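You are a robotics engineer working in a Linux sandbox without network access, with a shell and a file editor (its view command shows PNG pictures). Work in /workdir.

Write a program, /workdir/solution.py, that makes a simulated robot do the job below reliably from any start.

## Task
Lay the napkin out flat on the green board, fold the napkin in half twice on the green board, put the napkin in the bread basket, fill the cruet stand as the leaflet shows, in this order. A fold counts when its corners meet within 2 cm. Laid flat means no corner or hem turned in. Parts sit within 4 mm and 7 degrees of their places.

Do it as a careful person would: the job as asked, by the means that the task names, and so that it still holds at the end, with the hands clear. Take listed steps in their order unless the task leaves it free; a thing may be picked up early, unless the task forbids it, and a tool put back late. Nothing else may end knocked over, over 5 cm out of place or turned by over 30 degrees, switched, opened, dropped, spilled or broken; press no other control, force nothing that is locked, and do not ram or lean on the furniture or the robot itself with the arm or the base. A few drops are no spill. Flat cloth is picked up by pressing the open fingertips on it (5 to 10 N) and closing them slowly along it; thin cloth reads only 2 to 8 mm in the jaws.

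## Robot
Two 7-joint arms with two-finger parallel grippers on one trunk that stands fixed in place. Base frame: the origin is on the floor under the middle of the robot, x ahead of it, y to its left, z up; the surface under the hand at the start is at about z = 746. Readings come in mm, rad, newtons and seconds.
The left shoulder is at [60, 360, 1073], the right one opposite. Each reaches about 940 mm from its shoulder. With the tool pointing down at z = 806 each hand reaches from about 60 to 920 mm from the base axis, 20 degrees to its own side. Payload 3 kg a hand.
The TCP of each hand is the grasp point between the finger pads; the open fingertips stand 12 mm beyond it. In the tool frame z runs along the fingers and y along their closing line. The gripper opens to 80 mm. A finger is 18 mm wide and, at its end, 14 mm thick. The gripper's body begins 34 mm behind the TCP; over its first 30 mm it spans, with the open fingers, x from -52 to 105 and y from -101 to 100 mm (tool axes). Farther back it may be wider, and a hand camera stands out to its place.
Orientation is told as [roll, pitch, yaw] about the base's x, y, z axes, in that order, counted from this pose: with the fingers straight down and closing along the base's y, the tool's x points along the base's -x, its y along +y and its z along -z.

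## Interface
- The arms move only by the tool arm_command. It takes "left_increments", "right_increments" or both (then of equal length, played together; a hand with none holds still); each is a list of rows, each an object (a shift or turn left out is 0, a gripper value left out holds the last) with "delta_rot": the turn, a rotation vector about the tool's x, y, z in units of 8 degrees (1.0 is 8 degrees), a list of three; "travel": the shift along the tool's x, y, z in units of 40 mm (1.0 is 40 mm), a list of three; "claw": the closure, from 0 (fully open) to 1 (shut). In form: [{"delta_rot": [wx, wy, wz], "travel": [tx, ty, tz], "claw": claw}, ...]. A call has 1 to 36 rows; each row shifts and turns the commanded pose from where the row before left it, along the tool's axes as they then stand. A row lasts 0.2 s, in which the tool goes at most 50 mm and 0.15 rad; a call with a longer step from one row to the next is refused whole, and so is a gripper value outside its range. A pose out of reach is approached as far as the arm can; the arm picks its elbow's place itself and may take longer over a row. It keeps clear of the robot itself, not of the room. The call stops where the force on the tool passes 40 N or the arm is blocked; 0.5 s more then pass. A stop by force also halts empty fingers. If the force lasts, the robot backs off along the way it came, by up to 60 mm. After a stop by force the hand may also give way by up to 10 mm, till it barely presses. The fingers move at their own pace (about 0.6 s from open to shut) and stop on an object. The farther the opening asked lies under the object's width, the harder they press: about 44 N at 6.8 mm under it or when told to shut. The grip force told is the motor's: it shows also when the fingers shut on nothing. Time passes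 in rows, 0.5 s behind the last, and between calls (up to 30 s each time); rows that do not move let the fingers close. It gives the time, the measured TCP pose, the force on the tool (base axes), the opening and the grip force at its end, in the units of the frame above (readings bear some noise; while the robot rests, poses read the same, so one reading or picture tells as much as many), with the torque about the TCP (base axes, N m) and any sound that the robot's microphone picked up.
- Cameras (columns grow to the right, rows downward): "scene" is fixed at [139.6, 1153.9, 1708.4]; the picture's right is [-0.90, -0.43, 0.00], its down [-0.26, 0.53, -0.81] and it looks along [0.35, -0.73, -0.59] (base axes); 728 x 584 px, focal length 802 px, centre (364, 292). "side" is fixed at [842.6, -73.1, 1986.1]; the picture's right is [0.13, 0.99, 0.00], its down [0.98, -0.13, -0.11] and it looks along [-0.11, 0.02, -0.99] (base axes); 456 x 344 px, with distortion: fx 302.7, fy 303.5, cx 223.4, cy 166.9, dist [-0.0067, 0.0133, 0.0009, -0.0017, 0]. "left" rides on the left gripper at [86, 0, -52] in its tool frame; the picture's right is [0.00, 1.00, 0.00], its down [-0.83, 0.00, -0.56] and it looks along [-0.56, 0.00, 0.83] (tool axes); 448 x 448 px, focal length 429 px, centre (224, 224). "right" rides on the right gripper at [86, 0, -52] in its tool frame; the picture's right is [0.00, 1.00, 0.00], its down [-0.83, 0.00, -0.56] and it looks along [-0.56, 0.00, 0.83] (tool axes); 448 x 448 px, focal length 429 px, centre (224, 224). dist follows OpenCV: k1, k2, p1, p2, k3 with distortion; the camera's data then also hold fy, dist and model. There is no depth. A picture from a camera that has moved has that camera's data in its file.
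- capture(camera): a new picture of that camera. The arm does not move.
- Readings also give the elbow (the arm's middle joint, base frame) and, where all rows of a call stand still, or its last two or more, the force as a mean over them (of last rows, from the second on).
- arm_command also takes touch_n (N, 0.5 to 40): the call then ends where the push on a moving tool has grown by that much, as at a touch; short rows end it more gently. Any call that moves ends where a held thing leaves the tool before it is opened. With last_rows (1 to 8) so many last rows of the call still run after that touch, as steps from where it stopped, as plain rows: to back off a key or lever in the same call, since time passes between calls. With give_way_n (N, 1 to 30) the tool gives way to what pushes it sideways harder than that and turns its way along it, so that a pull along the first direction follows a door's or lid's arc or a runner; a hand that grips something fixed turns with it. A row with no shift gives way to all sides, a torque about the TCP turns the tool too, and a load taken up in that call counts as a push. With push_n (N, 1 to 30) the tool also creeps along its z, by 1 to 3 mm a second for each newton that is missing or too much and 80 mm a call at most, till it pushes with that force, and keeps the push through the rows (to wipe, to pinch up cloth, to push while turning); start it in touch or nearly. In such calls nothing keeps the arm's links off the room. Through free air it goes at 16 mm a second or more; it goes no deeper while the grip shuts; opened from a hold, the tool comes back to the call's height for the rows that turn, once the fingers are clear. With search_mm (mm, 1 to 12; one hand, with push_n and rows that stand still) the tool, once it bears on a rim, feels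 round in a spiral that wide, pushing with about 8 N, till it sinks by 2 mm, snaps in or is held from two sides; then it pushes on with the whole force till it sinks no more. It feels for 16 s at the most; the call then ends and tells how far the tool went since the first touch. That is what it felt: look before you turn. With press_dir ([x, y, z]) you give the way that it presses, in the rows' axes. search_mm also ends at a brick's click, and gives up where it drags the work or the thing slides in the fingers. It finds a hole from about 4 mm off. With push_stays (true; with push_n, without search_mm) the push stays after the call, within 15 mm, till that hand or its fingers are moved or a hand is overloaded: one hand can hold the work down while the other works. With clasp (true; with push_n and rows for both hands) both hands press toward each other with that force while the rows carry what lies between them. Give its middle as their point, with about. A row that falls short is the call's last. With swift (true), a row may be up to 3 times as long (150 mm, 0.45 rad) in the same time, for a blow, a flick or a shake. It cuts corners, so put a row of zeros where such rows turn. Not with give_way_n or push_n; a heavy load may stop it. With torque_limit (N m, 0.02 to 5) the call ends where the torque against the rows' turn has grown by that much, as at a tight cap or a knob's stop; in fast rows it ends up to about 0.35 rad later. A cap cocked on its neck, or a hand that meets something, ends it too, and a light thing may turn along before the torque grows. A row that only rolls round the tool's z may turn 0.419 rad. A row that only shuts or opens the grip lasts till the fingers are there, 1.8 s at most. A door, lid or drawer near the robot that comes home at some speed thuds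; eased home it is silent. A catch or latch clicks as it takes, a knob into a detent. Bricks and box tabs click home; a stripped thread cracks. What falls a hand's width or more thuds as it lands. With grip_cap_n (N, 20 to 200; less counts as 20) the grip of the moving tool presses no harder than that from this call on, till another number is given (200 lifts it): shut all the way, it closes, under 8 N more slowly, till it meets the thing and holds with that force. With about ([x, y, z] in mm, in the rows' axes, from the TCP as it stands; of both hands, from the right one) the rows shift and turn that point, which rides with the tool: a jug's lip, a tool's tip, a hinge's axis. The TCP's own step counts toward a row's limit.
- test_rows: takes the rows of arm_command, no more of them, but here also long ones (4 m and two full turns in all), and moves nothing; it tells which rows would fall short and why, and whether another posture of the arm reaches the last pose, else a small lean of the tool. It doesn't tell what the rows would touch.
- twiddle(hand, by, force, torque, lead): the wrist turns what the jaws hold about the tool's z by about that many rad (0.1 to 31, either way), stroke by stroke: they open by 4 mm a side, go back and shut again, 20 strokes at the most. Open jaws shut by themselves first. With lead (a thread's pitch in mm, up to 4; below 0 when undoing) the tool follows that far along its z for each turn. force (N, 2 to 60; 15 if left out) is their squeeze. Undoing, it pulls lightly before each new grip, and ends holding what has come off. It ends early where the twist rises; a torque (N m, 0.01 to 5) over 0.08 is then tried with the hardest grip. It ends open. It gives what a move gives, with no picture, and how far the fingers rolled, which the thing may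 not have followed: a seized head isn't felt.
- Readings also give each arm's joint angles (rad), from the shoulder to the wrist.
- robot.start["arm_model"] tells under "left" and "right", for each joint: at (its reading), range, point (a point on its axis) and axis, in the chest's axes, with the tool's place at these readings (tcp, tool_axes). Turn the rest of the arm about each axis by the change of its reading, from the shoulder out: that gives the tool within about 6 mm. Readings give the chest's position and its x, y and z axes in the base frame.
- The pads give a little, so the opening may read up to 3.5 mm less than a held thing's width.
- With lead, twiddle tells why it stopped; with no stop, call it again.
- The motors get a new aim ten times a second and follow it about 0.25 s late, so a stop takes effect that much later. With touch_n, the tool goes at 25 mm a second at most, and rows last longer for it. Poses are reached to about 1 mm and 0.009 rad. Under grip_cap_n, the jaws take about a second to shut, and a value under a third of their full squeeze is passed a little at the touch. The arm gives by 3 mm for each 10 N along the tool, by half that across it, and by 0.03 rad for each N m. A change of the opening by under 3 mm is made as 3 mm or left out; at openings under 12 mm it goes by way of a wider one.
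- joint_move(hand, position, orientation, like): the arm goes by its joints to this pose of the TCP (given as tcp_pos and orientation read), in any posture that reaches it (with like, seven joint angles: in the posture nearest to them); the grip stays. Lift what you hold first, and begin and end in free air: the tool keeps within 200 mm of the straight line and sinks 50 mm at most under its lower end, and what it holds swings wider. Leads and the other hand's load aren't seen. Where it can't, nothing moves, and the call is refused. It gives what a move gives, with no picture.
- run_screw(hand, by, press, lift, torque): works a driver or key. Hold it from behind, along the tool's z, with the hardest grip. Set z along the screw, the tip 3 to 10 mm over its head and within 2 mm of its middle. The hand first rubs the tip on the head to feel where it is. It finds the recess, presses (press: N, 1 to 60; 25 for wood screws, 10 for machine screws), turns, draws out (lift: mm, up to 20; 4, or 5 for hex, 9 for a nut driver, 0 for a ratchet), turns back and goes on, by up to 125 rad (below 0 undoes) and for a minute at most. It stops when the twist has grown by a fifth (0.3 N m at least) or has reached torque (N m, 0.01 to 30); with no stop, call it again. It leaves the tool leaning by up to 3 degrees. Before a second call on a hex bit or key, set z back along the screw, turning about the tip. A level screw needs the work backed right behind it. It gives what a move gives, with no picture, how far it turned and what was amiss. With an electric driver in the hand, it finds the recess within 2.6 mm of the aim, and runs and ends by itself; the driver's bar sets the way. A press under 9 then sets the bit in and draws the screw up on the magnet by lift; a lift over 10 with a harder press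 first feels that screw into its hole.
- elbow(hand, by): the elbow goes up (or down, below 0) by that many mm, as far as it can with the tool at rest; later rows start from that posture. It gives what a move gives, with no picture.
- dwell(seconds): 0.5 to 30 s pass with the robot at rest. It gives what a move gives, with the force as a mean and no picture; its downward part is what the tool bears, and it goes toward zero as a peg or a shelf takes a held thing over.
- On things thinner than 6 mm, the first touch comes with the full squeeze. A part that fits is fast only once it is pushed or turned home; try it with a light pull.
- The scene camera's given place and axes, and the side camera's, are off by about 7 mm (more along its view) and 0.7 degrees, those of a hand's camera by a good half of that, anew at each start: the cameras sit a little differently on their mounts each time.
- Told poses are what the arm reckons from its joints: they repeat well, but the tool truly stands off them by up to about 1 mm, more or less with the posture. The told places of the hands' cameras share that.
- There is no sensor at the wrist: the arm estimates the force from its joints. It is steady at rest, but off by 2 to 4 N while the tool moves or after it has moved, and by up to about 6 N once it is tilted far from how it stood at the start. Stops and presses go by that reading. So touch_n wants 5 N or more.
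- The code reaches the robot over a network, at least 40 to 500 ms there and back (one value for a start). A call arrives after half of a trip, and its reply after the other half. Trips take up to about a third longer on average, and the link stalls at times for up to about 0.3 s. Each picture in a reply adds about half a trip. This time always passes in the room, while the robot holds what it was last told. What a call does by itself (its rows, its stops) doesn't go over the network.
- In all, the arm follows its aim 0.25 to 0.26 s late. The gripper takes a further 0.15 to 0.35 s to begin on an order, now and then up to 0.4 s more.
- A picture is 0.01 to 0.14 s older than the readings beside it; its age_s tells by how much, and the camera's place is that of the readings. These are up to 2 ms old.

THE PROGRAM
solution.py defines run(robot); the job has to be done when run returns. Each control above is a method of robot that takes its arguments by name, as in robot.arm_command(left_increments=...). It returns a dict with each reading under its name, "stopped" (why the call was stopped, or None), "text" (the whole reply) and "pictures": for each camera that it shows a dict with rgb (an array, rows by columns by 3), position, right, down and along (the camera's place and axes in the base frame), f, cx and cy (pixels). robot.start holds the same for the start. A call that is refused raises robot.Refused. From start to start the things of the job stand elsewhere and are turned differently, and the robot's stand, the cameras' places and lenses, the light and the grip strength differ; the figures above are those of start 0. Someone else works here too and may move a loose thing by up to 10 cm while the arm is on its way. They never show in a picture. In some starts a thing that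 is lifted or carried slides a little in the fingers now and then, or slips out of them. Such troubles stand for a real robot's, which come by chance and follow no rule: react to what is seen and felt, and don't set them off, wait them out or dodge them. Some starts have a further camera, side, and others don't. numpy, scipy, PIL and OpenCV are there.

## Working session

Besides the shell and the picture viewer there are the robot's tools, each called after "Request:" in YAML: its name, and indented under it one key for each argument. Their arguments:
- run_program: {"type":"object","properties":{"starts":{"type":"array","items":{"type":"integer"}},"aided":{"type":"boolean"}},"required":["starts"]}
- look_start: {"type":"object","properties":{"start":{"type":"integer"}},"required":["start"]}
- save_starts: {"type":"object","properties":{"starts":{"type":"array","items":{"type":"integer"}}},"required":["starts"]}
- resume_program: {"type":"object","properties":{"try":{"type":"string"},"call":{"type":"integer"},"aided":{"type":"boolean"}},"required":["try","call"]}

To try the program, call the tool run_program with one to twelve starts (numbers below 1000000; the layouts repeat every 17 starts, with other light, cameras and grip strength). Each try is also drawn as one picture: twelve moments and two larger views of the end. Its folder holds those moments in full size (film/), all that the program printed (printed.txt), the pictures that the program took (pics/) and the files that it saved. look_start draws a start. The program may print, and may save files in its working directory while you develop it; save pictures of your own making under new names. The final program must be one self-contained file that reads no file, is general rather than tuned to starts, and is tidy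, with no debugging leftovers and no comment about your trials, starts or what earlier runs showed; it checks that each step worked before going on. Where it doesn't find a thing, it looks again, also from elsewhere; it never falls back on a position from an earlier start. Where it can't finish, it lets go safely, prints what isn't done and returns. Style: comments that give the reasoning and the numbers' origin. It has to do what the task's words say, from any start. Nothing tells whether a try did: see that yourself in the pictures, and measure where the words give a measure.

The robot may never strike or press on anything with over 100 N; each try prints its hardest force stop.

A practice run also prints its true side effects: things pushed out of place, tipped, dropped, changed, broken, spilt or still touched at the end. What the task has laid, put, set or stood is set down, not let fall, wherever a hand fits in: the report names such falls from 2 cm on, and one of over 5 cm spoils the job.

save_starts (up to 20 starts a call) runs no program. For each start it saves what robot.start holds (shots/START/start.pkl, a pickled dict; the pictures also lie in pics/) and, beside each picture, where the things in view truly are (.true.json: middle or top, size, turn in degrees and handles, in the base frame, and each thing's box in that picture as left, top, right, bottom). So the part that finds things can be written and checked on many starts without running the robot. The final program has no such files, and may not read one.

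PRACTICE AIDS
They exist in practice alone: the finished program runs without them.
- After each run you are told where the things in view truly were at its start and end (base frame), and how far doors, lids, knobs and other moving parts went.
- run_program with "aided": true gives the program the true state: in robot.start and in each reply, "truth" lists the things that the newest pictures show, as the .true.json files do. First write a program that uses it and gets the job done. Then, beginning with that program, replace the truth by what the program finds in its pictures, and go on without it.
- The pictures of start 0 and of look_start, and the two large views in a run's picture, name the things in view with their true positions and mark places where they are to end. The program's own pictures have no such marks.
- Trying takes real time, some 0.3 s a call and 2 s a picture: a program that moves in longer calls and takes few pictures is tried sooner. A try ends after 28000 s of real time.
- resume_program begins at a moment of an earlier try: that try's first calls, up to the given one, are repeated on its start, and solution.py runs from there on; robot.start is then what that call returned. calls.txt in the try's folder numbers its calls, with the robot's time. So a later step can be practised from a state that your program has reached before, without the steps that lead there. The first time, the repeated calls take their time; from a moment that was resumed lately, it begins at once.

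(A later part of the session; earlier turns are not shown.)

View /workdir/view/a.png

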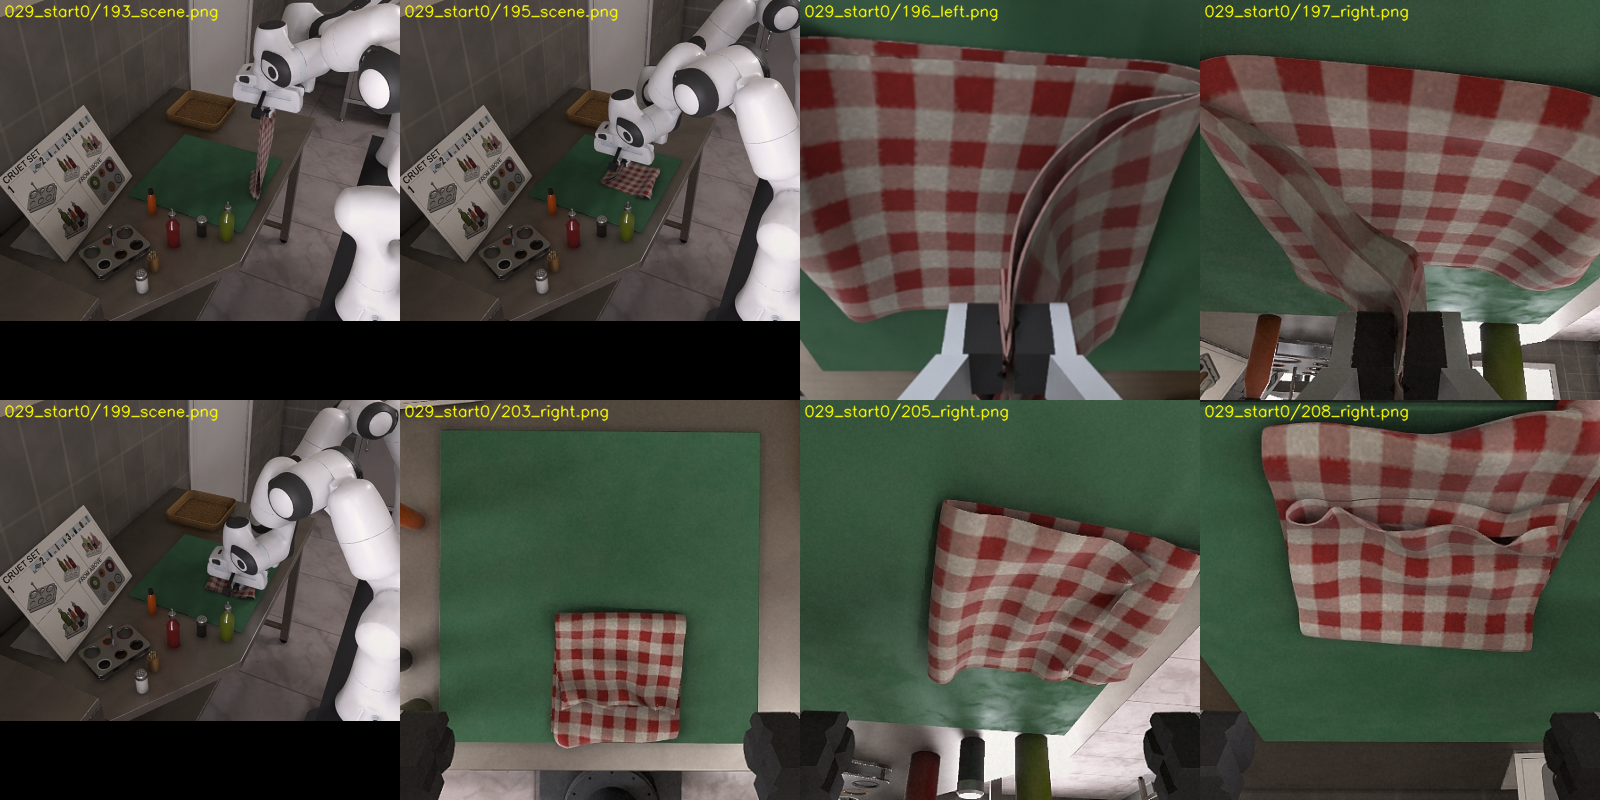

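```bash
cd /workdir; ls; ls src dev runs; cat src/a_motion.py
```

```text
__pycache__
dev
pics
runs
shots
solution.py
src
start0
view
dev:
base.py
dbg.py
exp.sh
last.sh
lib0.py
mont.py
mont2.py
pics.sh
summ.py
t1.py
tile.py
x1.py
x2.py
x3.py
x4.py
x5.py
x6.py
x7.py
x_common.py
y1.py
y2.py
y3.py
y4.py
y5.py
y6.py
y7.py
y8.py
y9.py
y_common.py
y_pair.py

runs:
002_start0
003_start0
004_start0
005_start0
006_start0
007_start0
008_start0
009_start0
010_start0
011_start0
012_start1
012_start2
012_start3
012_start4
013_start0
014_start0
015_start0
016_start0
017_start0
018_start0
019_start0
020_start0
021_start0
022_start0
023_start0
024_start0
025_start0
026_start0
027_start0
028_start0
029_start0

src:
a_motion.py
b_camera.py
c_body.py
d_room.py
g_handle.py
import itertools
import math

import cv2
import numpy as np
from scipy import ndimage, optimize
from scipy.spatial.transform import Rotation

HANDS = ("left", "right")


class GiveUp(Exception):
    """A step cannot be finished."""


def unit(v):
    v = np.asarray(v, float)
    return v / max(np.linalg.norm(v), 1e-9)


def heading(degrees):
    return np.array([math.cos(math.radians(degrees)), math.sin(math.radians(degrees))])


def bearing(v):
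    return math.degrees(math.atan2(v[1], v[0]))


def wrap(degrees, period=360.0):
    return (degrees + period / 2) % period - period / 2


def norm(v):
    return float(np.linalg.norm(v))


# ----------------------------------------------------------------------------- poses
# A pose is (x, y, z, yaw, lean_x, lean_y) in mm and degrees. The tool is turned by yaw
# about the vertical and then tipped so that its fingers point along the lean vector.
# Yaw is never wrapped, so a straight blend of two poses stays inside the wrist's range.

TOOL_DOWN = np.diag([-1.0, 1.0, -1.0])


def pose(xy, z, yaw=0.0, lean=(0.0, 0.0)):
    return np.array([xy[0], xy[1], z, yaw, lean[0], lean[1]], float)


def raised(p, dz):
    return p + [0, 0, dz, 0, 0, 0]


def blend(path, at):
    """Poses between the waypoints of a path; whole numbers are the waypoints themselves."""
    return np.column_stack([np.interp(at, np.arange(len(path)), column) for column in np.transpose(path)])


def axes(p):
    """The tool's axes as columns, for one pose or for an array of poses."""
    p = np.asarray(p, float)
    zero = np.zeros_like(p[..., 0])
    tip = Rotation.from_rotvec(np.stack([p[..., 5], -p[..., 4], zero], -1), degrees=True)
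    turn = Rotation.from_rotvec(np.stack([zero, zero, p[..., 3]], -1), degrees=True)
    return (tip * turn).as_matrix() @ TOOL_DOWN


def pose_from(position, tool_axes, near_yaw):
    z = tool_axes[:, 2]
    lean = unit(z[:2]) * math.degrees(math.atan2(norm(z[:2]), -z[2]))
    turn = axes(pose((0, 0), 0, 0, lean)).T @ tool_axes
    yaw = -math.degrees(math.atan2(turn[1, 0], turn[0, 0]))
    return pose(position, position[2], near_yaw + wrap(yaw - near_yaw), lean)


class Arms:
    """Turns waypoints into rows and keeps track of where the hands were sent."""

    def __init__(self, robot):
        self.robot = robot
        self.now = robot.start
        self.aim = {}
        for hand in HANDS:
            shoulder, *_, wrist = self.now[hand + "_joint angles"]
            self.aim[hand] = pose((0, 0), 0, math.degrees(wrist - shoulder) * (1 if hand == "left" else -1))
            self.aim[hand] = self.at(hand)

    def tool_axes(self, hand):
        return Rotation.from_euler("xyz", self.now[hand + "_orientation"]).as_matrix() @ TOOL_DOWN

    def at(self, hand):
        return pose_from(self.now[hand + "_tcp_pos"], self.tool_axes(hand), self.aim[hand][3])

    def width(self, hand):
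        return self.now[hand + "_grip_width"]

    def force(self, hand):
        return np.array(self.now[hand + "_ft_force"], float)

    def send(self, rows, **options):
        self.now = self.robot.arm_command(**{h + "_increments": r for h, r in rows.items()}, **options)
        return self.now["stopped"]

    def resync(self, hand):
        """After a stop the commanded pose is unknown: the arm gives 0.3 mm per N along the tool."""
        self.aim[hand] = raised(self.at(hand), -0.3 * max(self.force(hand)[2], 0.0))

    def move(self, paths, step=45.0, opening=None, **options):
        """Play one waypoint or a list of them for each hand, in step. Returns why it stopped, or None."""
        paths = {h: np.vstack([self.aim[h], p]) for h, p in paths.items()}
        legs = np.array([np.diff(p, axis=0) for p in paths.values()])
        turn = np.abs(legs[..., 3]) + np.linalg.norm(legs[..., 4:], axis=-1)
        # A row may turn 8.6 degrees; slow moves turn more slowly too.
        cost = np.maximum(np.linalg.norm(legs[..., :3], axis=-1) / step, turn / min(8.0, 2 + step / 5)).max(0)
        if np.all(np.abs(legs[..., [0, 1, 2, 4, 5]]) < 1e-6) and step >= 45:
            cost = turn.max(0) / 22
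        stations = np.r_[0, np.cumsum(np.maximum(cost, 1e-6))]
        times = np.linspace(0, stations[-1], math.ceil(stations[-1] - 1e-9) + 1)
        tracks, rows = {}, {}
        for hand, path in paths.items():
            track = blend(path, np.interp(times, stations, np.arange(len(path))))
            frames = axes(track)
            back = frames[:-1].transpose(0, 2, 1)
            shifts = np.einsum("nij,nj->ni", back, np.diff(track[:, :3], axis=0)) / 40
            turns = Rotation.from_matrix(back @ frames[1:]).as_rotvec(degrees=True) / 8
            claw = {} if opening is None else {"claw": 1 - opening / 80}
            tracks[hand] = track
            rows[hand] = [{"travel": s.tolist(), "delta_rot": t.tolist(), **claw} for s, t in zip(shifts, turns)]
        for first in range(0, len(times) - 1, 36):
            stopped = self.send({h: r[first:first + 36] for h, r in rows.items()}, **options)
            for hand, track in tracks.items():
                self.aim[hand] = track[min(first + 36, len(times) - 1)]
                miss = self.at(hand) - self.aim[hand]
                if norm(miss[:3]) > 12 or norm(miss[3:]) > 4:
                    stopped = stopped or f"the {hand} hand fell short by {norm(miss[:3]):.0f} mm"
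            for hand in tracks:
                miss = self.at(hand) - self.aim[hand]
                if stopped or "push_n" in options:
                    self.resync(hand)
                elif norm(self.force(hand)) < 4.5 and (norm(miss[:3]) > 1.6 or norm(miss[3:]) > 0.8):
                    self.aim[hand] = self.at(hand)
            if stopped:
                return stopped
        return None

    def grip(self, hands, openings, **options):
        """Drive the jaws through a list of openings (mm) with the tools at rest."""
        stopped = self.send({h: [{"claw": 1 - w / 80} for w in openings] for h in hands}, **options)
        if stopped or "push_n" in options:
            for hand in hands:
                self.resync(hand)
        return stopped

    def wait(self, seconds):
        self.now = self.robot.dwell(seconds=seconds)
```

```bash
cd /workdir; cat src/b_camera.py src/c_body.py src/d_room.py src/g_handle.py
```

```text
# ----------------------------------------------------------------------------- cameras

CAMERA_AT = np.array([86.0, 0.0, -52.0])    # on the hand, in tool axes
CAMERA_TILT = 34.3                          # degrees between its view and the fingers


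def camera_pose(target, distance, yaw, slant=0.0):
    """The pose that sees a point from that far, from straight above or slanted forward by some degrees."""
    p = pose((0, 0), 0, yaw, heading(yaw) * (slant - CAMERA_TILT))
    along = np.r_[heading(yaw) * math.sin(math.radians(slant)), -math.cos(math.radians(slant))]
    p[:3] = np.asarray(target, float) - along * distance - axes(p) @ CAMERA_AT
    return p


class View:
    """A picture with its pinhole camera."""

    def __init__(self, picture, tool_axes=None):
        self.rgb = np.asarray(picture["rgb"])
        self.focal = picture["f"]
        self.centre = np.array([picture["cx"], picture["cy"]]) - 0.5
        self.told_position = np.array(picture["position"], float)
        self.told_frame = np.column_stack([picture[k] for k in ("right", "down", "along")])
        self.correct(np.zeros(6))

    def correct(self, mount):
        """Apply the mount's error: a shift (mm) and a turn (degrees), both in the camera's own axes."""
        self.position = self.told_position + self.told_frame @ mount[:3]
        self.frame = self.told_frame @ Rotation.from_rotvec(mount[3:], degrees=True).as_matrix()

    def project(self, points):
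        local = (np.asarray(points, float) - self.position) @ self.frame
        return local[..., :2] / np.maximum(local[..., 2:], 1e-3) * self.focal + self.centre

    def rays(self, pixels):
        flat = (np.asarray(pixels, float) - self.centre) / self.focal
        return np.concatenate([flat, np.ones_like(flat[..., :1])], -1) @ self.frame.T

    def on_level(self, pixels, z):
        rays = self.rays(pixels)
        return (self.position + rays * ((z - self.position[2]) / np.minimum(rays[..., 2:], -1e-3)))[..., :2]


# ----------------------------------------------------------------------------- reach and clearance

SHOULDER = {"left": np.array([60.0, 360.0, 1073.0]), "right": np.array([60.0, -360.0, 1073.0])}
ARM_SPAN = 719.0        # shoulder to wrist centre with the arm straight, from the arm model
WRIST_BACK = 207.0      # the wrist centre lies this far behind the TCP ...
WRIST_ASIDE = 88.0      # ... and this far off the tool's axis, toward the shoulder
# Joint 7 turns from -209 to 119 degrees (mirrored on the right); 15 degrees are kept in hand.
YAW_RANGE = {"left": (-194.0, 104.0), "right": (-104.0, 194.0)}


def wrist_centres(hand, poses):
    z = axes(poses)[..., 2]
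    on_axis = poses[..., :3] - WRIST_BACK * z
    home = SHOULDER[hand] - on_axis
    home -= z * (home * z).sum(-1, keepdims=True)
    return on_axis + WRIST_ASIDE * home / np.linalg.norm(home, axis=-1, keepdims=True)


def reach_left(hand, poses):
    """How many mm of reach are to spare at each pose; negative where the wrist cannot turn that far."""
    poses = np.asarray(poses, float)
    arm = wrist_centres(hand, poses) - SHOULDER[hand]
    turn = poses[..., 3] - np.degrees(np.arctan2(arm[..., 1], arm[..., 0]))
    low, high = YAW_RANGE[hand]
    spare = ARM_SPAN - np.linalg.norm(arm, axis=-1)
    return np.where((turn < low) | (turn > high), -100.0, spare)


def box_points(x, y, z, pitch):
    """Points on the faces of a box given by its three ranges."""
    ticks = [np.linspace(a, b, max(2, math.ceil(abs(b - a) / pitch) + 1)) for a, b in (x, y, z)]
    grid = np.stack(np.meshgrid(*ticks, indexing="ij"), -1)
    inner = np.zeros(grid.shape[:3], bool)
    inner[1:-1, 1:-1, 1:-1] = True
    return grid[~inner]


def finger_points(opening):
    """The pads are 18 x 14 mm; toward the body the fingers bend outward by 12 mm."""
    half = opening / 2
    finger = np.vstack([box_points((-9, 9), (half, half + 14), (-6, 12), 6),
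                        box_points((-10, 10), (half + 10, half + 20), (-15, -15), 6),
                        box_points((-11, 11), (half + 12, half + 26), (-34, -24), 8)])
    return np.vstack([finger, finger * [1, -1, 1]])


def body_points():
    """The gripper behind the fingers, as measured in pictures of one hand taken by the other."""
    around = np.array([heading(a) for a in range(0, 360, 20)])
    parts = [box_points((-20, 20), (-102, 102), (-62, -34), 10),
             box_points((-27, 27), (-102, 102), (-122, -76), 16),
             box_points((-52, -25), (-16, 16), (-90, -54), 10),
             box_points((76, 110), (-16, 16), (-93, -58), 11)]
    parts += [box_points((x, x), (-8, 8), (-122 + 0.45 * x, -106 + 0.45 * x), 16) for x in range(30, 80, 10)]
    parts += [np.column_stack([around * radius, np.full(len(around), z)])
              for radius, z in ((46, -120), (90, -125), (90, -155), (46, -190), (60, -230), (60, -300))]
    return np.vstack(parts)


BODY = body_points()


def hand_points(poses, points):
    poses = np.asarray(poses, float)
    return poses[..., None, :3] + points @ np.swapaxes(axes(poses), -1, -2)


def arm_points(hand, p):
    """A coarse outline of hand, wrist and forearm, as centres and radii of balls."""
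    tool = np.array([[0, y, z] for y in (-75, -25, 25, 75) for z in (-55, -95)] +
                    [[0, 0, -5], [93, 0, -75], [-35, 0, -72], [0, 0, -150], [0, 0, -210], [0, 0, -260]], float)
    radii = [33] * 8 + [30, 25, 25, 85, 55, 55] + [85, 70, 70]
    wrist = wrist_centres(hand, p)
    elbow = (wrist + SHOULDER[hand]) / 2 + [0, 0, 180]
    forearm = [wrist + (elbow - wrist) * k for k in (0, 0.3, 0.6)]
    return np.vstack([hand_points(p, tool), forearm]), np.array(radii, float)


def gap_between_arms(left, right):
    (a, ra), (b, rb) = arm_points("left", left), arm_points("right", right)
    return float((np.linalg.norm(a[:, None] - b[None], axis=-1) - ra[:, None] - rb[None]).min())


# ----------------------------------------------------------------------------- obstacles and paths

BOARD_Z = 746.0             # the top of the board, as the task gives it
TABLE_Z = BOARD_Z - 6       # the board is 6 mm thick
REST = {"left": pose((400, 430), 1100), "right": pose((400, -430), 1100)}


def rotation(degrees):
    return np.column_stack([heading(degrees), heading(degrees + 90)])


def outside(*excess):
    """Signed distance from a solid, given by how far each of its bounds is passed."""
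    return np.sqrt(sum(np.maximum(e, 0) ** 2 for e in excess)) + np.minimum(np.maximum.reduce(excess), 0)


class Block:
    """An upright box that stands on the table."""

    def __init__(self, centre, yaw, half, top):
        self.centre, self.yaw, self.half, self.top = np.array(centre, float), yaw, np.array(half, float), top

    def local(self, points):
        return (np.asarray(points, float)[..., :2] - self.centre) @ rotation(self.yaw)

    def world(self, local):
        return self.centre + np.asarray(local, float) @ rotation(self.yaw).T

    def corners(self):
        return self.world(self.half * [[1, 1], [-1, 1], [-1, -1], [1, -1]])

    def distance(self, points):
        beyond = np.abs(self.local(points)) - self.half
        return outside(beyond[..., 0], beyond[..., 1], points[..., 2] - self.top)


class Post:
    """An upright cylinder that stands on the table."""

    def __init__(self, centre, radius, top):
        self.centre, self.radius, self.top = np.array(centre, float), radius, top

    def distance(self, points):
        return outside(np.linalg.norm(points[..., :2] - self.centre, axis=-1) - self.radius, points[..., 2] - self.top)


class LeafletZone:
    """The leaflet, 265 mm high, leans back by 27 degrees from a foot behind the board's far left half."""

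    def __init__(self, board):
        self.board = board

    def distance(self, points):
        ahead, aside = np.moveaxis(self.board.local(points), -1, 0)
        face = (self.board.half[0] - ahead) * math.cos(0.44) + (points[..., 2] - TABLE_Z) * math.sin(0.44)
        return outside(face, -40 - aside, points[..., 2] - (TABLE_Z + 270))


class Planner(Arms):
    """Arms that find their way round what stands on the table, and round each other."""

    def __init__(self, robot):
        super().__init__(robot)
        self.obstacles = []

    def clearance(self, poses, opening, obstacles=None):
        """The least gap between the hand and the room, for each pose. Fingertips may touch the table."""
        points = hand_points(poses, np.vstack([BODY, finger_points(opening)]))
        gap = points[..., :len(BODY), 2].min(-1) - BOARD_Z
        for obstacle in self.obstacles if obstacles is None else obstacles:
            gap = np.minimum(gap, obstacle.distance(points).min(-1))
        return gap

    def passable(self, paths, opening):
        tracks = {}
        for hand in HANDS:
            path = np.vstack([self.aim[hand], *paths.get(hand, [])])
            tracks[hand] = blend(path, np.linspace(0, len(path) - 1, 43))
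            if hand in paths:
                gap = self.clearance(tracks[hand], max(opening or 0, self.width(hand)))
                reach = reach_left(hand, tracks[hand])
                if gap.min() < min(15, gap[0] - 1, gap[-1] - 1) or reach.min() < min(5, reach[0] - 1, reach[-1] - 1):
                    return False
        gap = [gap_between_arms(*pair) for pair in zip(tracks["left"][::3], tracks["right"][::3])]
        return min(gap) >= min(20, gap[0] - 1, max(gap[-1] - 1, 0))

    def route(self, goals, opening):
        """The lowest clear way to the goals: straight, or up, across and down, drawn in if the reach is short."""
        ways = [{hand: [goal] for hand, goal in goals.items()}]
        for pull, height in itertools.product((0.0, 0.12, 0.3), (850, 920, 990, 1060, 1130)):
            ways.append({})
            for hand, goal in goals.items():
                ends = [raised(p, max(0.0, height - p[2])) for p in (self.aim[hand], goal)]
                for end in ends:
                    end[:2] += pull * (REST[hand][:2] - end[:2])
                ways[-1][hand] = ends + [goal]
        return next((way for way in ways if self.passable(way, opening)), None)

    def go(self, goals, opening=None, step=45.0):
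        """Travel through free air. A hand that is in the way goes to its rest first."""
        way = self.route(goals, opening)
        if way is None:
            for hand in sorted(HANDS, key=lambda h: h in goals):
                aside = self.route({hand: REST[hand]}, None)
                if way is None and aside is not None and not self.move(aside, step):
                    way = self.route(goals, opening)
        return "no clear way" if way is None else self.move(way, step, opening)


# ----------------------------------------------------------------------------- handling cloth

PINCH_OPENING = 44.0    # a shorter span of flat cloth does not buckle: the fingers just slide over it
PINCH_OVERLAP = 7.0     # the outer fingertip (14 mm thick) stands half on the cloth
FINGERTIP = 13.5        # the TCP's height when the fingertips rest on one layer


def backed(p, distance):
    """The pose drawn back along its own fingers."""
    return p - np.r_[axes(p)[:, 2] * distance, 0, 0, 0]


class Pinch:
    """Where and how a hand takes the cloth: `inward` points from the outer finger to the inner one."""

    def __init__(self, p, inward, cost):
        self.pose, self.inward, self.cost = p, inward, cost


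class Cloth:
    """The moves that take, carry and lay down cloth."""

    def __init__(self, arms, board):
        self.arms, self.board = arms, board

    def surface(self, xy):
        return BOARD_Z if np.all(np.abs(self.board.local(xy)) < self.board.half) else TABLE_Z

    def feasible(self, hand, poses, opening):
        good = reach_left(hand, poses) > 10
        if good.any():
            good[good] = self.arms.clearance(poses[good], opening) > 6
        return good

    def pinches(self, hand, spots, opening=PINCH_OPENING):
        """All ways to pinch at one of the spots (edge point, inward direction, cost), the best first."""
        found = []
        for edge, inward, cost in spots:
            xy = edge + inward * (PINCH_OVERLAP + opening / 2)
            for half_turns, lean in itertools.product((-2, -1, 0, 1), (0, 8, -8, 16, -16, 24, -24, 32, -32)):
                yaw = wrap(bearing(inward) - 90, 180) + 180 * half_turns
                p = pose(xy, self.surface(xy) + FINGERTIP, yaw, heading(yaw) * lean)
                found.append(Pinch(p, inward, cost + 1.5 * abs(lean)))
        good = self.feasible(hand, np.array([f.pose for f in found]), opening)
        return sorted(itertools.compress(found, good), key=lambda f: f.cost)

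    def holds(self, hand, xy, z, yaw, lean=(0.0, 0.0), opening=PINCH_OPENING):
        """Poses (with their costs) that hold the cloth at a point, as near as can be to a wanted attitude."""
        turns = (0, 12, -12, 25, -25, 40, -40, 60, -60, 90, -90)
        leans = [(0, 0)] + [heading(a) * k for k in (11, 22, 33) for a in range(0, 360, 45)]
        found = [(0.5 * abs(t) + norm(extra), pose(xy, z, yaw + t, np.add(lean, extra))) for t in turns for extra in leans]
        good = self.feasible(hand, np.array([p for _, p in found]), opening)
        return sorted(itertools.compress(found, good), key=lambda f: f[0])

    def take(self, pinches, opening=PINCH_OPENING, share=1.0):
        """Press the fingertips on and close them. The tools follow, so that the inner fingers stay put."""
        arms = self.arms
        if (arms.go({h: backed(p.pose, 50) for h, p in pinches.items()}, opening) or
                arms.move({h: backed(p.pose, 3) for h, p in pinches.items()}, step=20)):
            return False
        arms.grip(pinches, [opening] * 9, push_n=10, give_way_n=1, grip_cap_n=20)
        rows = {}
        for hand, pinch in pinches.items():
            follow = (axes(pinch.pose).T @ np.r_[pinch.inward, 0] * share * opening / 2 / 10 / 40).tolist()
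            closing = [{"claw": 1 - w / 80, "travel": follow} for w in np.linspace(opening, 0, 11)[1:]]
            rows[hand] = closing + [{"claw": 1.0}] * 2
        arms.send(rows, push_n=9)
        for hand in pinches:
            arms.resync(hand)
        return all(self.holding(hand) for hand in pinches)

    def holding(self, hand):
        return 0.5 < self.arms.width(hand) < 20
```

```bash
cd /workdir; cat dev/exp.sh dev/dbg.py dev/y_common.py dev/y_pair.py dev/pics.sh dev/base.py; ls -t dev | head -5
```

```text
#!/bin/bash
# usage: dev/exp.sh file.py  -> solution.py = sources + debug helpers + experiment
cd /workdir; cat src/[a-y]_*.py dev/dbg.py "$@" > solution.py; python3 -m py_compile solution.py

import pickle, time, os
def nap(r,tag=''):
    for t in r.get('truth',[]):
        if t['name']=='napkin':
            print('   NAP',tag,np.array(t['own_corners']).astype(int).tolist(),t['lies_open'],t['top_z']); return np.array(t['own_corners'])
def truth(r,name):
    return next((t for t in r.get('truth',[]) if t['name']==name),None)
class Logged:
    def __init__(s,robot,verbose=True):
        s.r=robot; s.start=robot.start; s.Refused=robot.Refused; s.v=verbose; s.n=0
    def __getattr__(s,name):
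        f=getattr(s.r,name)
        def call(**k):
            r=f(**k); s.n+=1
            if name=='arm_command' and s.v:
                hs=[h for h in HANDS if h+'_increments' in k]
                print('  #%d t=%.0f'%(s.n,r['time']),*['%s %s F%s w%.1f'%(h[0],r[h+'_tcp_pos'],r[h+'_ft_force'],r[h+'_grip_width']) for h in hs],{a:b for a,b in k.items() if 'incr' not in a} or '',(r['stopped'] or '')[:110])
            return r
        return call
def setup(robot):
    A=Planner(robot)
    r=robot.capture(camera='scene')
    t=truth(r,'green board') or truth(robot.start,'green board')
    B=Block((t.get('top') or t['centre'])[:2],0,(205,210),746)
    k=truth(r,'bread basket')
    A.obstacles=[Block(B.world((0,612)),0,(600,400),885),LeafletZone(B)]
    if k: A.obstacles.append(Block((k.get('top') or k['centre'])[:2],k['yaw'],(123,123),782))
    return A,B
def pinch_options(A,hand,xy,closing,op,spread=(0,10,-10,20,-20,30,-30,45,-45),z0=746):
    ps=[];cost=[]
    for d in spread:
        for k in (-360,-180,0,180):
            yaw=wrap(closing+d-90)+k
            for lean in (0,8,-8,16,-16,24,-24,32,-32):
                ps.append(pose(xy,z0+13,yaw,heading(yaw)*lean)); cost.append(abs(d)+1.5*abs(lean))
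    ps=np.array(ps);cost=np.array(cost)
    ok=reach_left(hand,ps)>8
    ps,cost=ps[ok],cost[ok]
    ok=A.clearance(ps,op)>6
    ps,cost=ps[ok],cost[ok]
    return ps[np.argsort(cost)]
def back(p,d): 
    q=p.copy(); q[:3]-=axes(p)[:,2]*d; return q
def pinch(A,ps,op,push=7,n=8):
    s=A.go({h:back(p,45) for h,p in ps.items()},opening=op)
    if s: print('go',s); raise SystemExit
    A.move({h:back(p,3) for h,p in ps.items()},step=20)
    A.grip(list(ps),[op]*2+list(np.linspace(op,0,n+1))[1:]+[0,0],push_n=push,grip_cap_n=20)
    print('pinch',[(h,p.round().tolist(),A.width(h),A.at(h)[2].round(1)) for h,p in ps.items()])
def overview(A,robot,B,tag='',d=500):
    s=A.go({'left':REST['left'],'right':camera_pose([B.centre[0]-15,B.centre[1],746],d,180)},opening=80)
    if s: print('overview',s)
    r=robot.capture(camera='right'); print('t=%.0f'%A.now['time'],end='')
    return nap(r,tag)
def sideview(A,robot,xy,yaw,tag='',d=330,slant=50,hand='right'):
    s=A.go({hand:camera_pose([xy[0],xy[1],750],d,yaw,slant)},opening=80)
    if s: print('side',s)
    return robot.capture(camera=hand)
def close_rows(A,h,w,op,n,share):
    """share: how much of op/2 the tool travels along w while closing"""
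    t=axes(A.aim[h]).T@np.r_[w,0]*(share*op/2/n/40)
    rows=[{'claw':1-op/80}]*2+[{'claw':1-x/80,'travel':t.tolist()} for x in np.linspace(op,0,n+1)[1:]]+[{'claw':1}]*2
    return rows
def corner_spots(tip,e1,e2,prefer):
    """closing from along e1 (prefer=-45) to along e2 (+45)"""
    diag=unit(e1+e2); s=np.sign(e1[0]*e2[1]-e1[1]*e2[0]); out=[]
    for phi in (-45,-30,-15,0,15,30,45):
        d=heading(bearing(diag)+s*phi); n=heading(bearing(d)-90*s*np.sign(phi))
        out.append((tip+n*20*abs(phi)/45,d,abs(phi-prefer)*.5))
    return out
def pair_plan(C,spots,ends,z,lean=(0,0),keep=False):
    """spots: hand->spots; ends: hand->xy"""
    mid={h:spots[h][len(spots[h])//2][0] for h in HANDS}; best={}
    for h,o in (HANDS,HANDS[::-1]):
        s=bearing(mid[o]-mid[h]); rho=wrap(bearing(ends[o]-ends[h])-s); L=[]
        for p in C.pinches(h,spots[h])[:8]:
            delta=rho+wrap(s-p.pose[3],180)
            L+=[(p.cost+c,p,q) for c,q in C.holds(h,ends[h],z,p.pose[3]+delta,lean)[:4]]
        best[h]=sorted(L,key=lambda x:x[0])[:14]
    for a,b in sorted(itertools.product(best['left'],best['right']),key=lambda ab:ab[0][0]+ab[1][0]):
        if gap_between_arms(a[1].pose,b[1].pose)>10 and gap_between_arms(a[2],b[2])>10:
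            print('plan',a[0],a[1].pose.round(),a[2].round(),b[0],b[1].pose.round(),b[2].round())
            return {'left':a[1],'right':b[1]},{'left':a[2],'right':b[2]}
    print('no plan',len(best['left']),len(best['right'])); raise SystemExit
def iron(A,C,h,tip,out,z=746,gap=2,force=10,yaws=None):
    best=None
    for yaw in yaws or [wrap(bearing(out),180)+k for k in (-180,0,180)]:
        L=C.holds(h,tip-out*22,z+13.5+gap,yaw,opening=0)
        if L and (best is None or L[0][0]<best[0]): best=L[0]
    q=best[1]; s=q.copy(); s[:2]=tip-out*75
    print('iron',q.round(),A.go({h:raised(s,40)},opening=0))
    A.move({h:[s,q]},step=12); A.grip([h],[0]*4,push_n=force); A.move({h:raised(A.aim[h],50)},step=25)
def fold(A,C,robot,K,moves,prefer,height=85,endlean=25,z=766):
    """moves: hand->(corner, partner along moving hem, target corner, target's partner)"""
    P={};Q={}
    for h,(i,j,k,l) in moves.items():
        e1,e2=unit(K[j]-K[i]),unit(K[k]-K[i]); f1,f2=unit(K[l]-K[k]),-e2
        best=None
        for p in C.pinches(h,corner_spots(K[i],e1,e2,prefer[h]))[:8]:
            closed=p.pose[:2]+p.inward*22; ab=np.linalg.solve(np.column_stack([e1,e2]),closed-K[i])
            L=C.holds(h,K[k]+ab[0]*f1+ab[1]*f2,z,p.pose[3],-e2*endlean)
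            if L and (best is None or L[0][0]+p.cost<best[0]): best=(L[0][0]+p.cost,p,L[0][1])
        P[h],Q[h]=best[1:]; print(h,best[0],P[h].pose.round(),Q[h].round())
    ok=C.take(P); print(ok,[A.width(h) for h in HANDS])
    if not ok: raise SystemExit
    W={}
    for h in P:
        s=A.aim[h]; W[h]=[]
        for t,up in ((.03,.3),(.15,.65),(.35,.95),(.55,1),(.8,.75),(.95,.35),(1,0)):
            W[h].append(raised(s+(Q[h]-s)*t,up*height))
    print(A.passable(W,0),A.move(W,step=20))
    return P,Q
def carry(A,goal,rise):
    """swing the pair to goal poses keeping their distance"""
    s=dict(A.aim); W={h:[] for h in HANDS}; half=norm(s['left'][:2]-s['right'][:2])/2
    b0=bearing(s['left']-s['right']); b1=bearing(goal['left']-goal['right'])
    for t in np.linspace(0,1,7)[1:]:
        m={h:s[h]+(goal[h]-s[h])*t for h in HANDS}; mid=(m['left'][:2]+m['right'][:2])/2
        for h,k in zip(HANDS,(1,-1)):
            m[h][:2]=mid+k*half*heading(b0+wrap(b1-b0)*t); W[h].append(m[h])
    print('carry',A.passable(W,0),A.move(W,step=30))
def midfold(A,C,robot,a,b,end_mid,end_line,travel,drop,op=44,lean=0):
    """a: left hand's point, b: right hand's; end_line: bearing right->left at the end; travel: unit"""
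    n=heading(bearing(a-b)+90); half=norm(a-b)/2; cand={}
    for h,xy,k in (('left',a,1),('right',b,-1)):
        e=end_mid+k*half*heading(end_line); cand[h]=[]
        for p in C.pinches(h,[(xy-n*(7+op/2),n,0)],op)[:18]:
            rho=wrap(end_line-bearing(a-b))
            cand[h]+=[(c+p.cost,p,q) for c,q in C.holds(h,e,766,p.pose[3]+rho,rotation(rho)@p.pose[4:]*.5,opening=24)[:4]]
    for l,r in sorted(itertools.product(cand['left'],cand['right']),key=lambda x:x[0][0]+x[1][0]):
        if gap_between_arms(l[1].pose,r[1].pose)>5 and gap_between_arms(l[2],r[2])>5: break
    else: print('none'); raise SystemExit
    P={'left':l[1],'right':r[1]}; Q={'left':l[2],'right':r[2]}
    print([(P[h].pose.round().tolist(),Q[h].round().tolist()) for h in HANDS])
    ok=C.take(P,op,0.01); print(ok,[A.width(h) for h in HANDS])
    if not ok: raise SystemExit
    A.move({h:raised(A.aim[h],drop+20) for h in HANDS},step=20)
    nap(robot.capture(camera='scene'),'hang')
    at=lambda d,z:{h:Q[h]+np.r_[-travel*d,z,0,0,0] for h in HANDS}
    carry(A,at(drop+50,drop+15),0)
    W=[at(drop+20,drop-10),at(70,45),at(30,12),at(0,0)]
    print(A.move({h:[w[h] for w in W] for h in HANDS},step=20))
    nap(robot.capture(camera='scene'),'laid')
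    A.grip(HANDS,[20,20])
    A.move({h:A.aim[h]+np.r_[travel*25,45,0,0,0] for h in HANDS},step=15)
def reachable(h,p):
    p=p.copy(); d=unit(p[:2]-SHOULDER[h][:2])
    for _ in range(14):
        if not -99<reach_left(h,p)<15: break
        p[4:]+=4*d
    return p
def rows_to(A,h,goal):
    a=A.aim[h]; R=axes(a)
    return [{'travel':(R.T@(goal[:3]-a[:3])/40).tolist(),'delta_rot':(Rotation.from_matrix(R.T@axes(goal)).as_rotvec(degrees=True)/8).tolist()}]
def release(A,inward,op=44,push=4):
    rows={}
    for h,w in inward.items():
        t=(axes(A.aim[h]).T@np.r_[-w,0]*op/2/8/40).tolist()
        rows[h]=[{'claw':1.}]*3+[{'claw':1-x/80,'travel':t} for x in np.linspace(0,op,9)[1:]]+[{}]*2
    A.send(rows,push_n=push)
    for h in rows: A.resync(h)
    A.move({h:backed(A.aim[h],45) for h in rows},step=25)
def zfold(A,C,robot,P,travel,hem,L,inset,ident,back=(0,0)):
    """P pinches held; final travel direction (bearing); hem = wanted middle of the lower hem; L = hanging length"""
    s=dict(A.aim); half=norm(s['left'][:2]-s['right'][:2])/2; b0=bearing(s['left']-s['right']); b1=travel-90; rho=wrap(b1-b0); t=heading(travel)
    Q={h:C.holds(h,hem-t*inset+k*half*heading(b1),764,s[h][3]+rho,rotation(rho)@s[h][4:])[0][1] for h,k in zip(HANDS,(1,-1))}
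    print('Q',[Q[h].round().tolist() for h in HANDS],'gap',gap_between_arms(Q['left'],Q['right']))
    def at(d,z,k=0):
        out={}
        for h in HANDS:
            q=Q[h]+np.r_[-t*(d-inset),z,0,0,0]; q[4:]*=max(k,half<80); out[h]=reachable(h,q)
        return out
    def play(W,step=25):
        W={h:[w[h] for w in W] for h in HANDS}; print('play',A.passable(W,0),A.move(W,step=step))
    A.move({h:raised(A.aim[h],25) for h in HANDS},step=15)
    mid=(s['left'][:2]+s['right'][:2])/2; body=heading(b0-90)
    play([{h:s[h]+np.r_[body*L*.35,L*.75,0,0,0] for h in HANDS},{h:s[h]+np.r_[body*L*.35,L+15,0,0,0] for h in HANDS}],35)
    carry(A,at(-50,L+10),0)
    nap(robot.capture(camera='scene'),'hang')
    play([at(-25,L-25),at(70,L-85),at(185,L-175),at(185,L-185),at(130,100,.5),at(80,70,1)])
    K=nap(robot.capture(camera='scene'),'half')[:,:2]; robot.capture(camera='left'); robot.capture(camera='right')
    shift=(K[ident[0]]+K[ident[1]])/2-hem+np.array(back); print('shift',shift)
    for h in HANDS: Q[h][:2]+=shift
    play([at(inset+12,25,1),at(inset,6,1),at(inset,0,1)],15)
    nap(robot.capture(camera='scene'),'down')
    release(A,{h:rotation(A.aim[h][3]-P[h].pose[3])@P[h].inward for h in HANDS})
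#!/bin/bash
# dev/pics.sh run-prefix lastN cols size
cd /workdir; python3 dev/tile.py view/a.png $3 $4 $(ls runs/$1*/pics/*.png | grep -v /000_ | sort | tail -$2)
import glob,json,os,sys,pickle
import numpy as np,cv2
sys.path.insert(0,'/workdir/dev')
from tile import tile
exec(''.join(open(f).read() for f in sorted(glob.glob('/workdir/src/[a-y]_*.py'))))
def loadpic(f):
    d=json.load(open(f[:-4]+'.json')); d['rgb']=cv2.imread(f)[...,::-1].copy(); return d
def loadview(f): return View(loadpic(f))
def save(name,im): cv2.imwrite('/workdir/view/'+name+'.png',im[...,::-1] if im.ndim==3 else im)
y9.py
y_pair.py
y8.py
y7.py
y5.py
```

```bash
cd /workdir; cat dev/y9.py dev/y8.py; ls runs/029_start0 runs/029_start0/pics runs/029_start0/film; cat runs/029_start0/printed.txt | tail -30
```

```text
def run(robot):
    robot=Logged(robot,0); A,B=setup(robot); C=Cloth(A,B)
    P={h:Pinch(A.aim[h].copy(),heading(65),0) for h in HANDS}
    A.aim={h:A.aim[h] for h in HANDS}
    zfold(A,C,robot,P,180,B.world((-140,-40)),285,41,(0,3),(0,-80))
    overview(A,robot,B)
    sideview(A,robot,B.world((-80,-40)),100,d=260,slant=50)
    sideview(A,robot,B.world((-80,-40)),0,d=260,slant=50)
def run(robot):
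    robot=Logged(robot,0); A,B=setup(robot); C=Cloth(A,B)
    K=nap(robot.capture(camera='scene'))[:,:2]; A.go({'right':REST['right']})
    for b,ll,lr in ((90,0,0),(60,0,0),(35,0,0),(35,0,16),(35,16,16),(0,0,16),(0,8,30)):
        m=B.world((-100,-100)); g={'left':pose(m+heading(180-b)*60,900,-b,-heading(180-b)*lr),'right':pose(m-heading(180-b)*60,900,180-b,heading(180-b)*ll)}
        r=robot.test_rows(**{h+'_increments':rows_to(A,h,g[h]) for h in HANDS})
        print(b,ll,lr,'%.0f'%gap_between_arms(g['left'],g['right']),r['text'][:260].replace('\n',' '),list(r))
    sp=lambda i,j,k:corner_spots(K[i],unit(K[j]-K[i]),unit(K[k]-K[i]),0)
    P={'left':C.pinches('left',sp(0,3,1))[0],'right':C.pinches('right',sp(1,2,0))[0]}
    ok=C.take(P); print(ok,[A.width(h) for h in HANDS],[P[h].pose.round().tolist() for h in HANDS])
    if not ok: return
    zfold(A,C,robot,P,150,B.world((-15,-20))+heading(150)*85,295,36,(2,3),-heading(150)*5)
    overview(A,robot,B)
    sideview(A,robot,B.world((-80,-120)),100,d=260,slant=50)
runs/029_start0:
calls.txt
film
film.png
pics
printed.txt
solution.py

runs/029_start0/film:
00_222s.png
01_234s.png
02_250s.png
03_250s.png
04_264s.png
05_272s.png
06_279s.png
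07_285s.png
08_288s.png
09_288s.png
10_306s.png
11_306s.png

runs/029_start0/pics:
188_right.json
188_right.png
189_scene.json
189_scene.png
193_scene.json
193_scene.png
195_scene.json
195_scene.png
196_left.json
196_left.png
197_right.json
197_right.png
199_scene.json
199_scene.png
203_right.json
203_right.png
205_right.json
205_right.png
208_right.json
208_right.png
Q [[546.0, 54.0, 764.0, -89.0, 1.0, -9.0], [546.0, -54.0, 764.0, 90.0, 2.0, 24.0]] gap 20.31288185725353
play True None
carry False None
   NAP hang [[455, 95, 752], [453, 68, 1052], [453, 78, 1050], [450, 92, 747]] 0.08 1065.0
play True None
   NAP half [[506, 102, 747], [582, 66, 827], [582, 77, 825], [468, 94, 747]] 0.27 840.0
shift [-18.  18.]
play True None
   NAP down [[504, 101, 751], [525, 83, 757], [525, 93, 755], [454, 86, 747]] 0.25 773.0
t=297   NAP  [[483, 100, 749], [493, 83, 761], [485, 89, 753], [431, 82, 741]] 0.26 769.0
```

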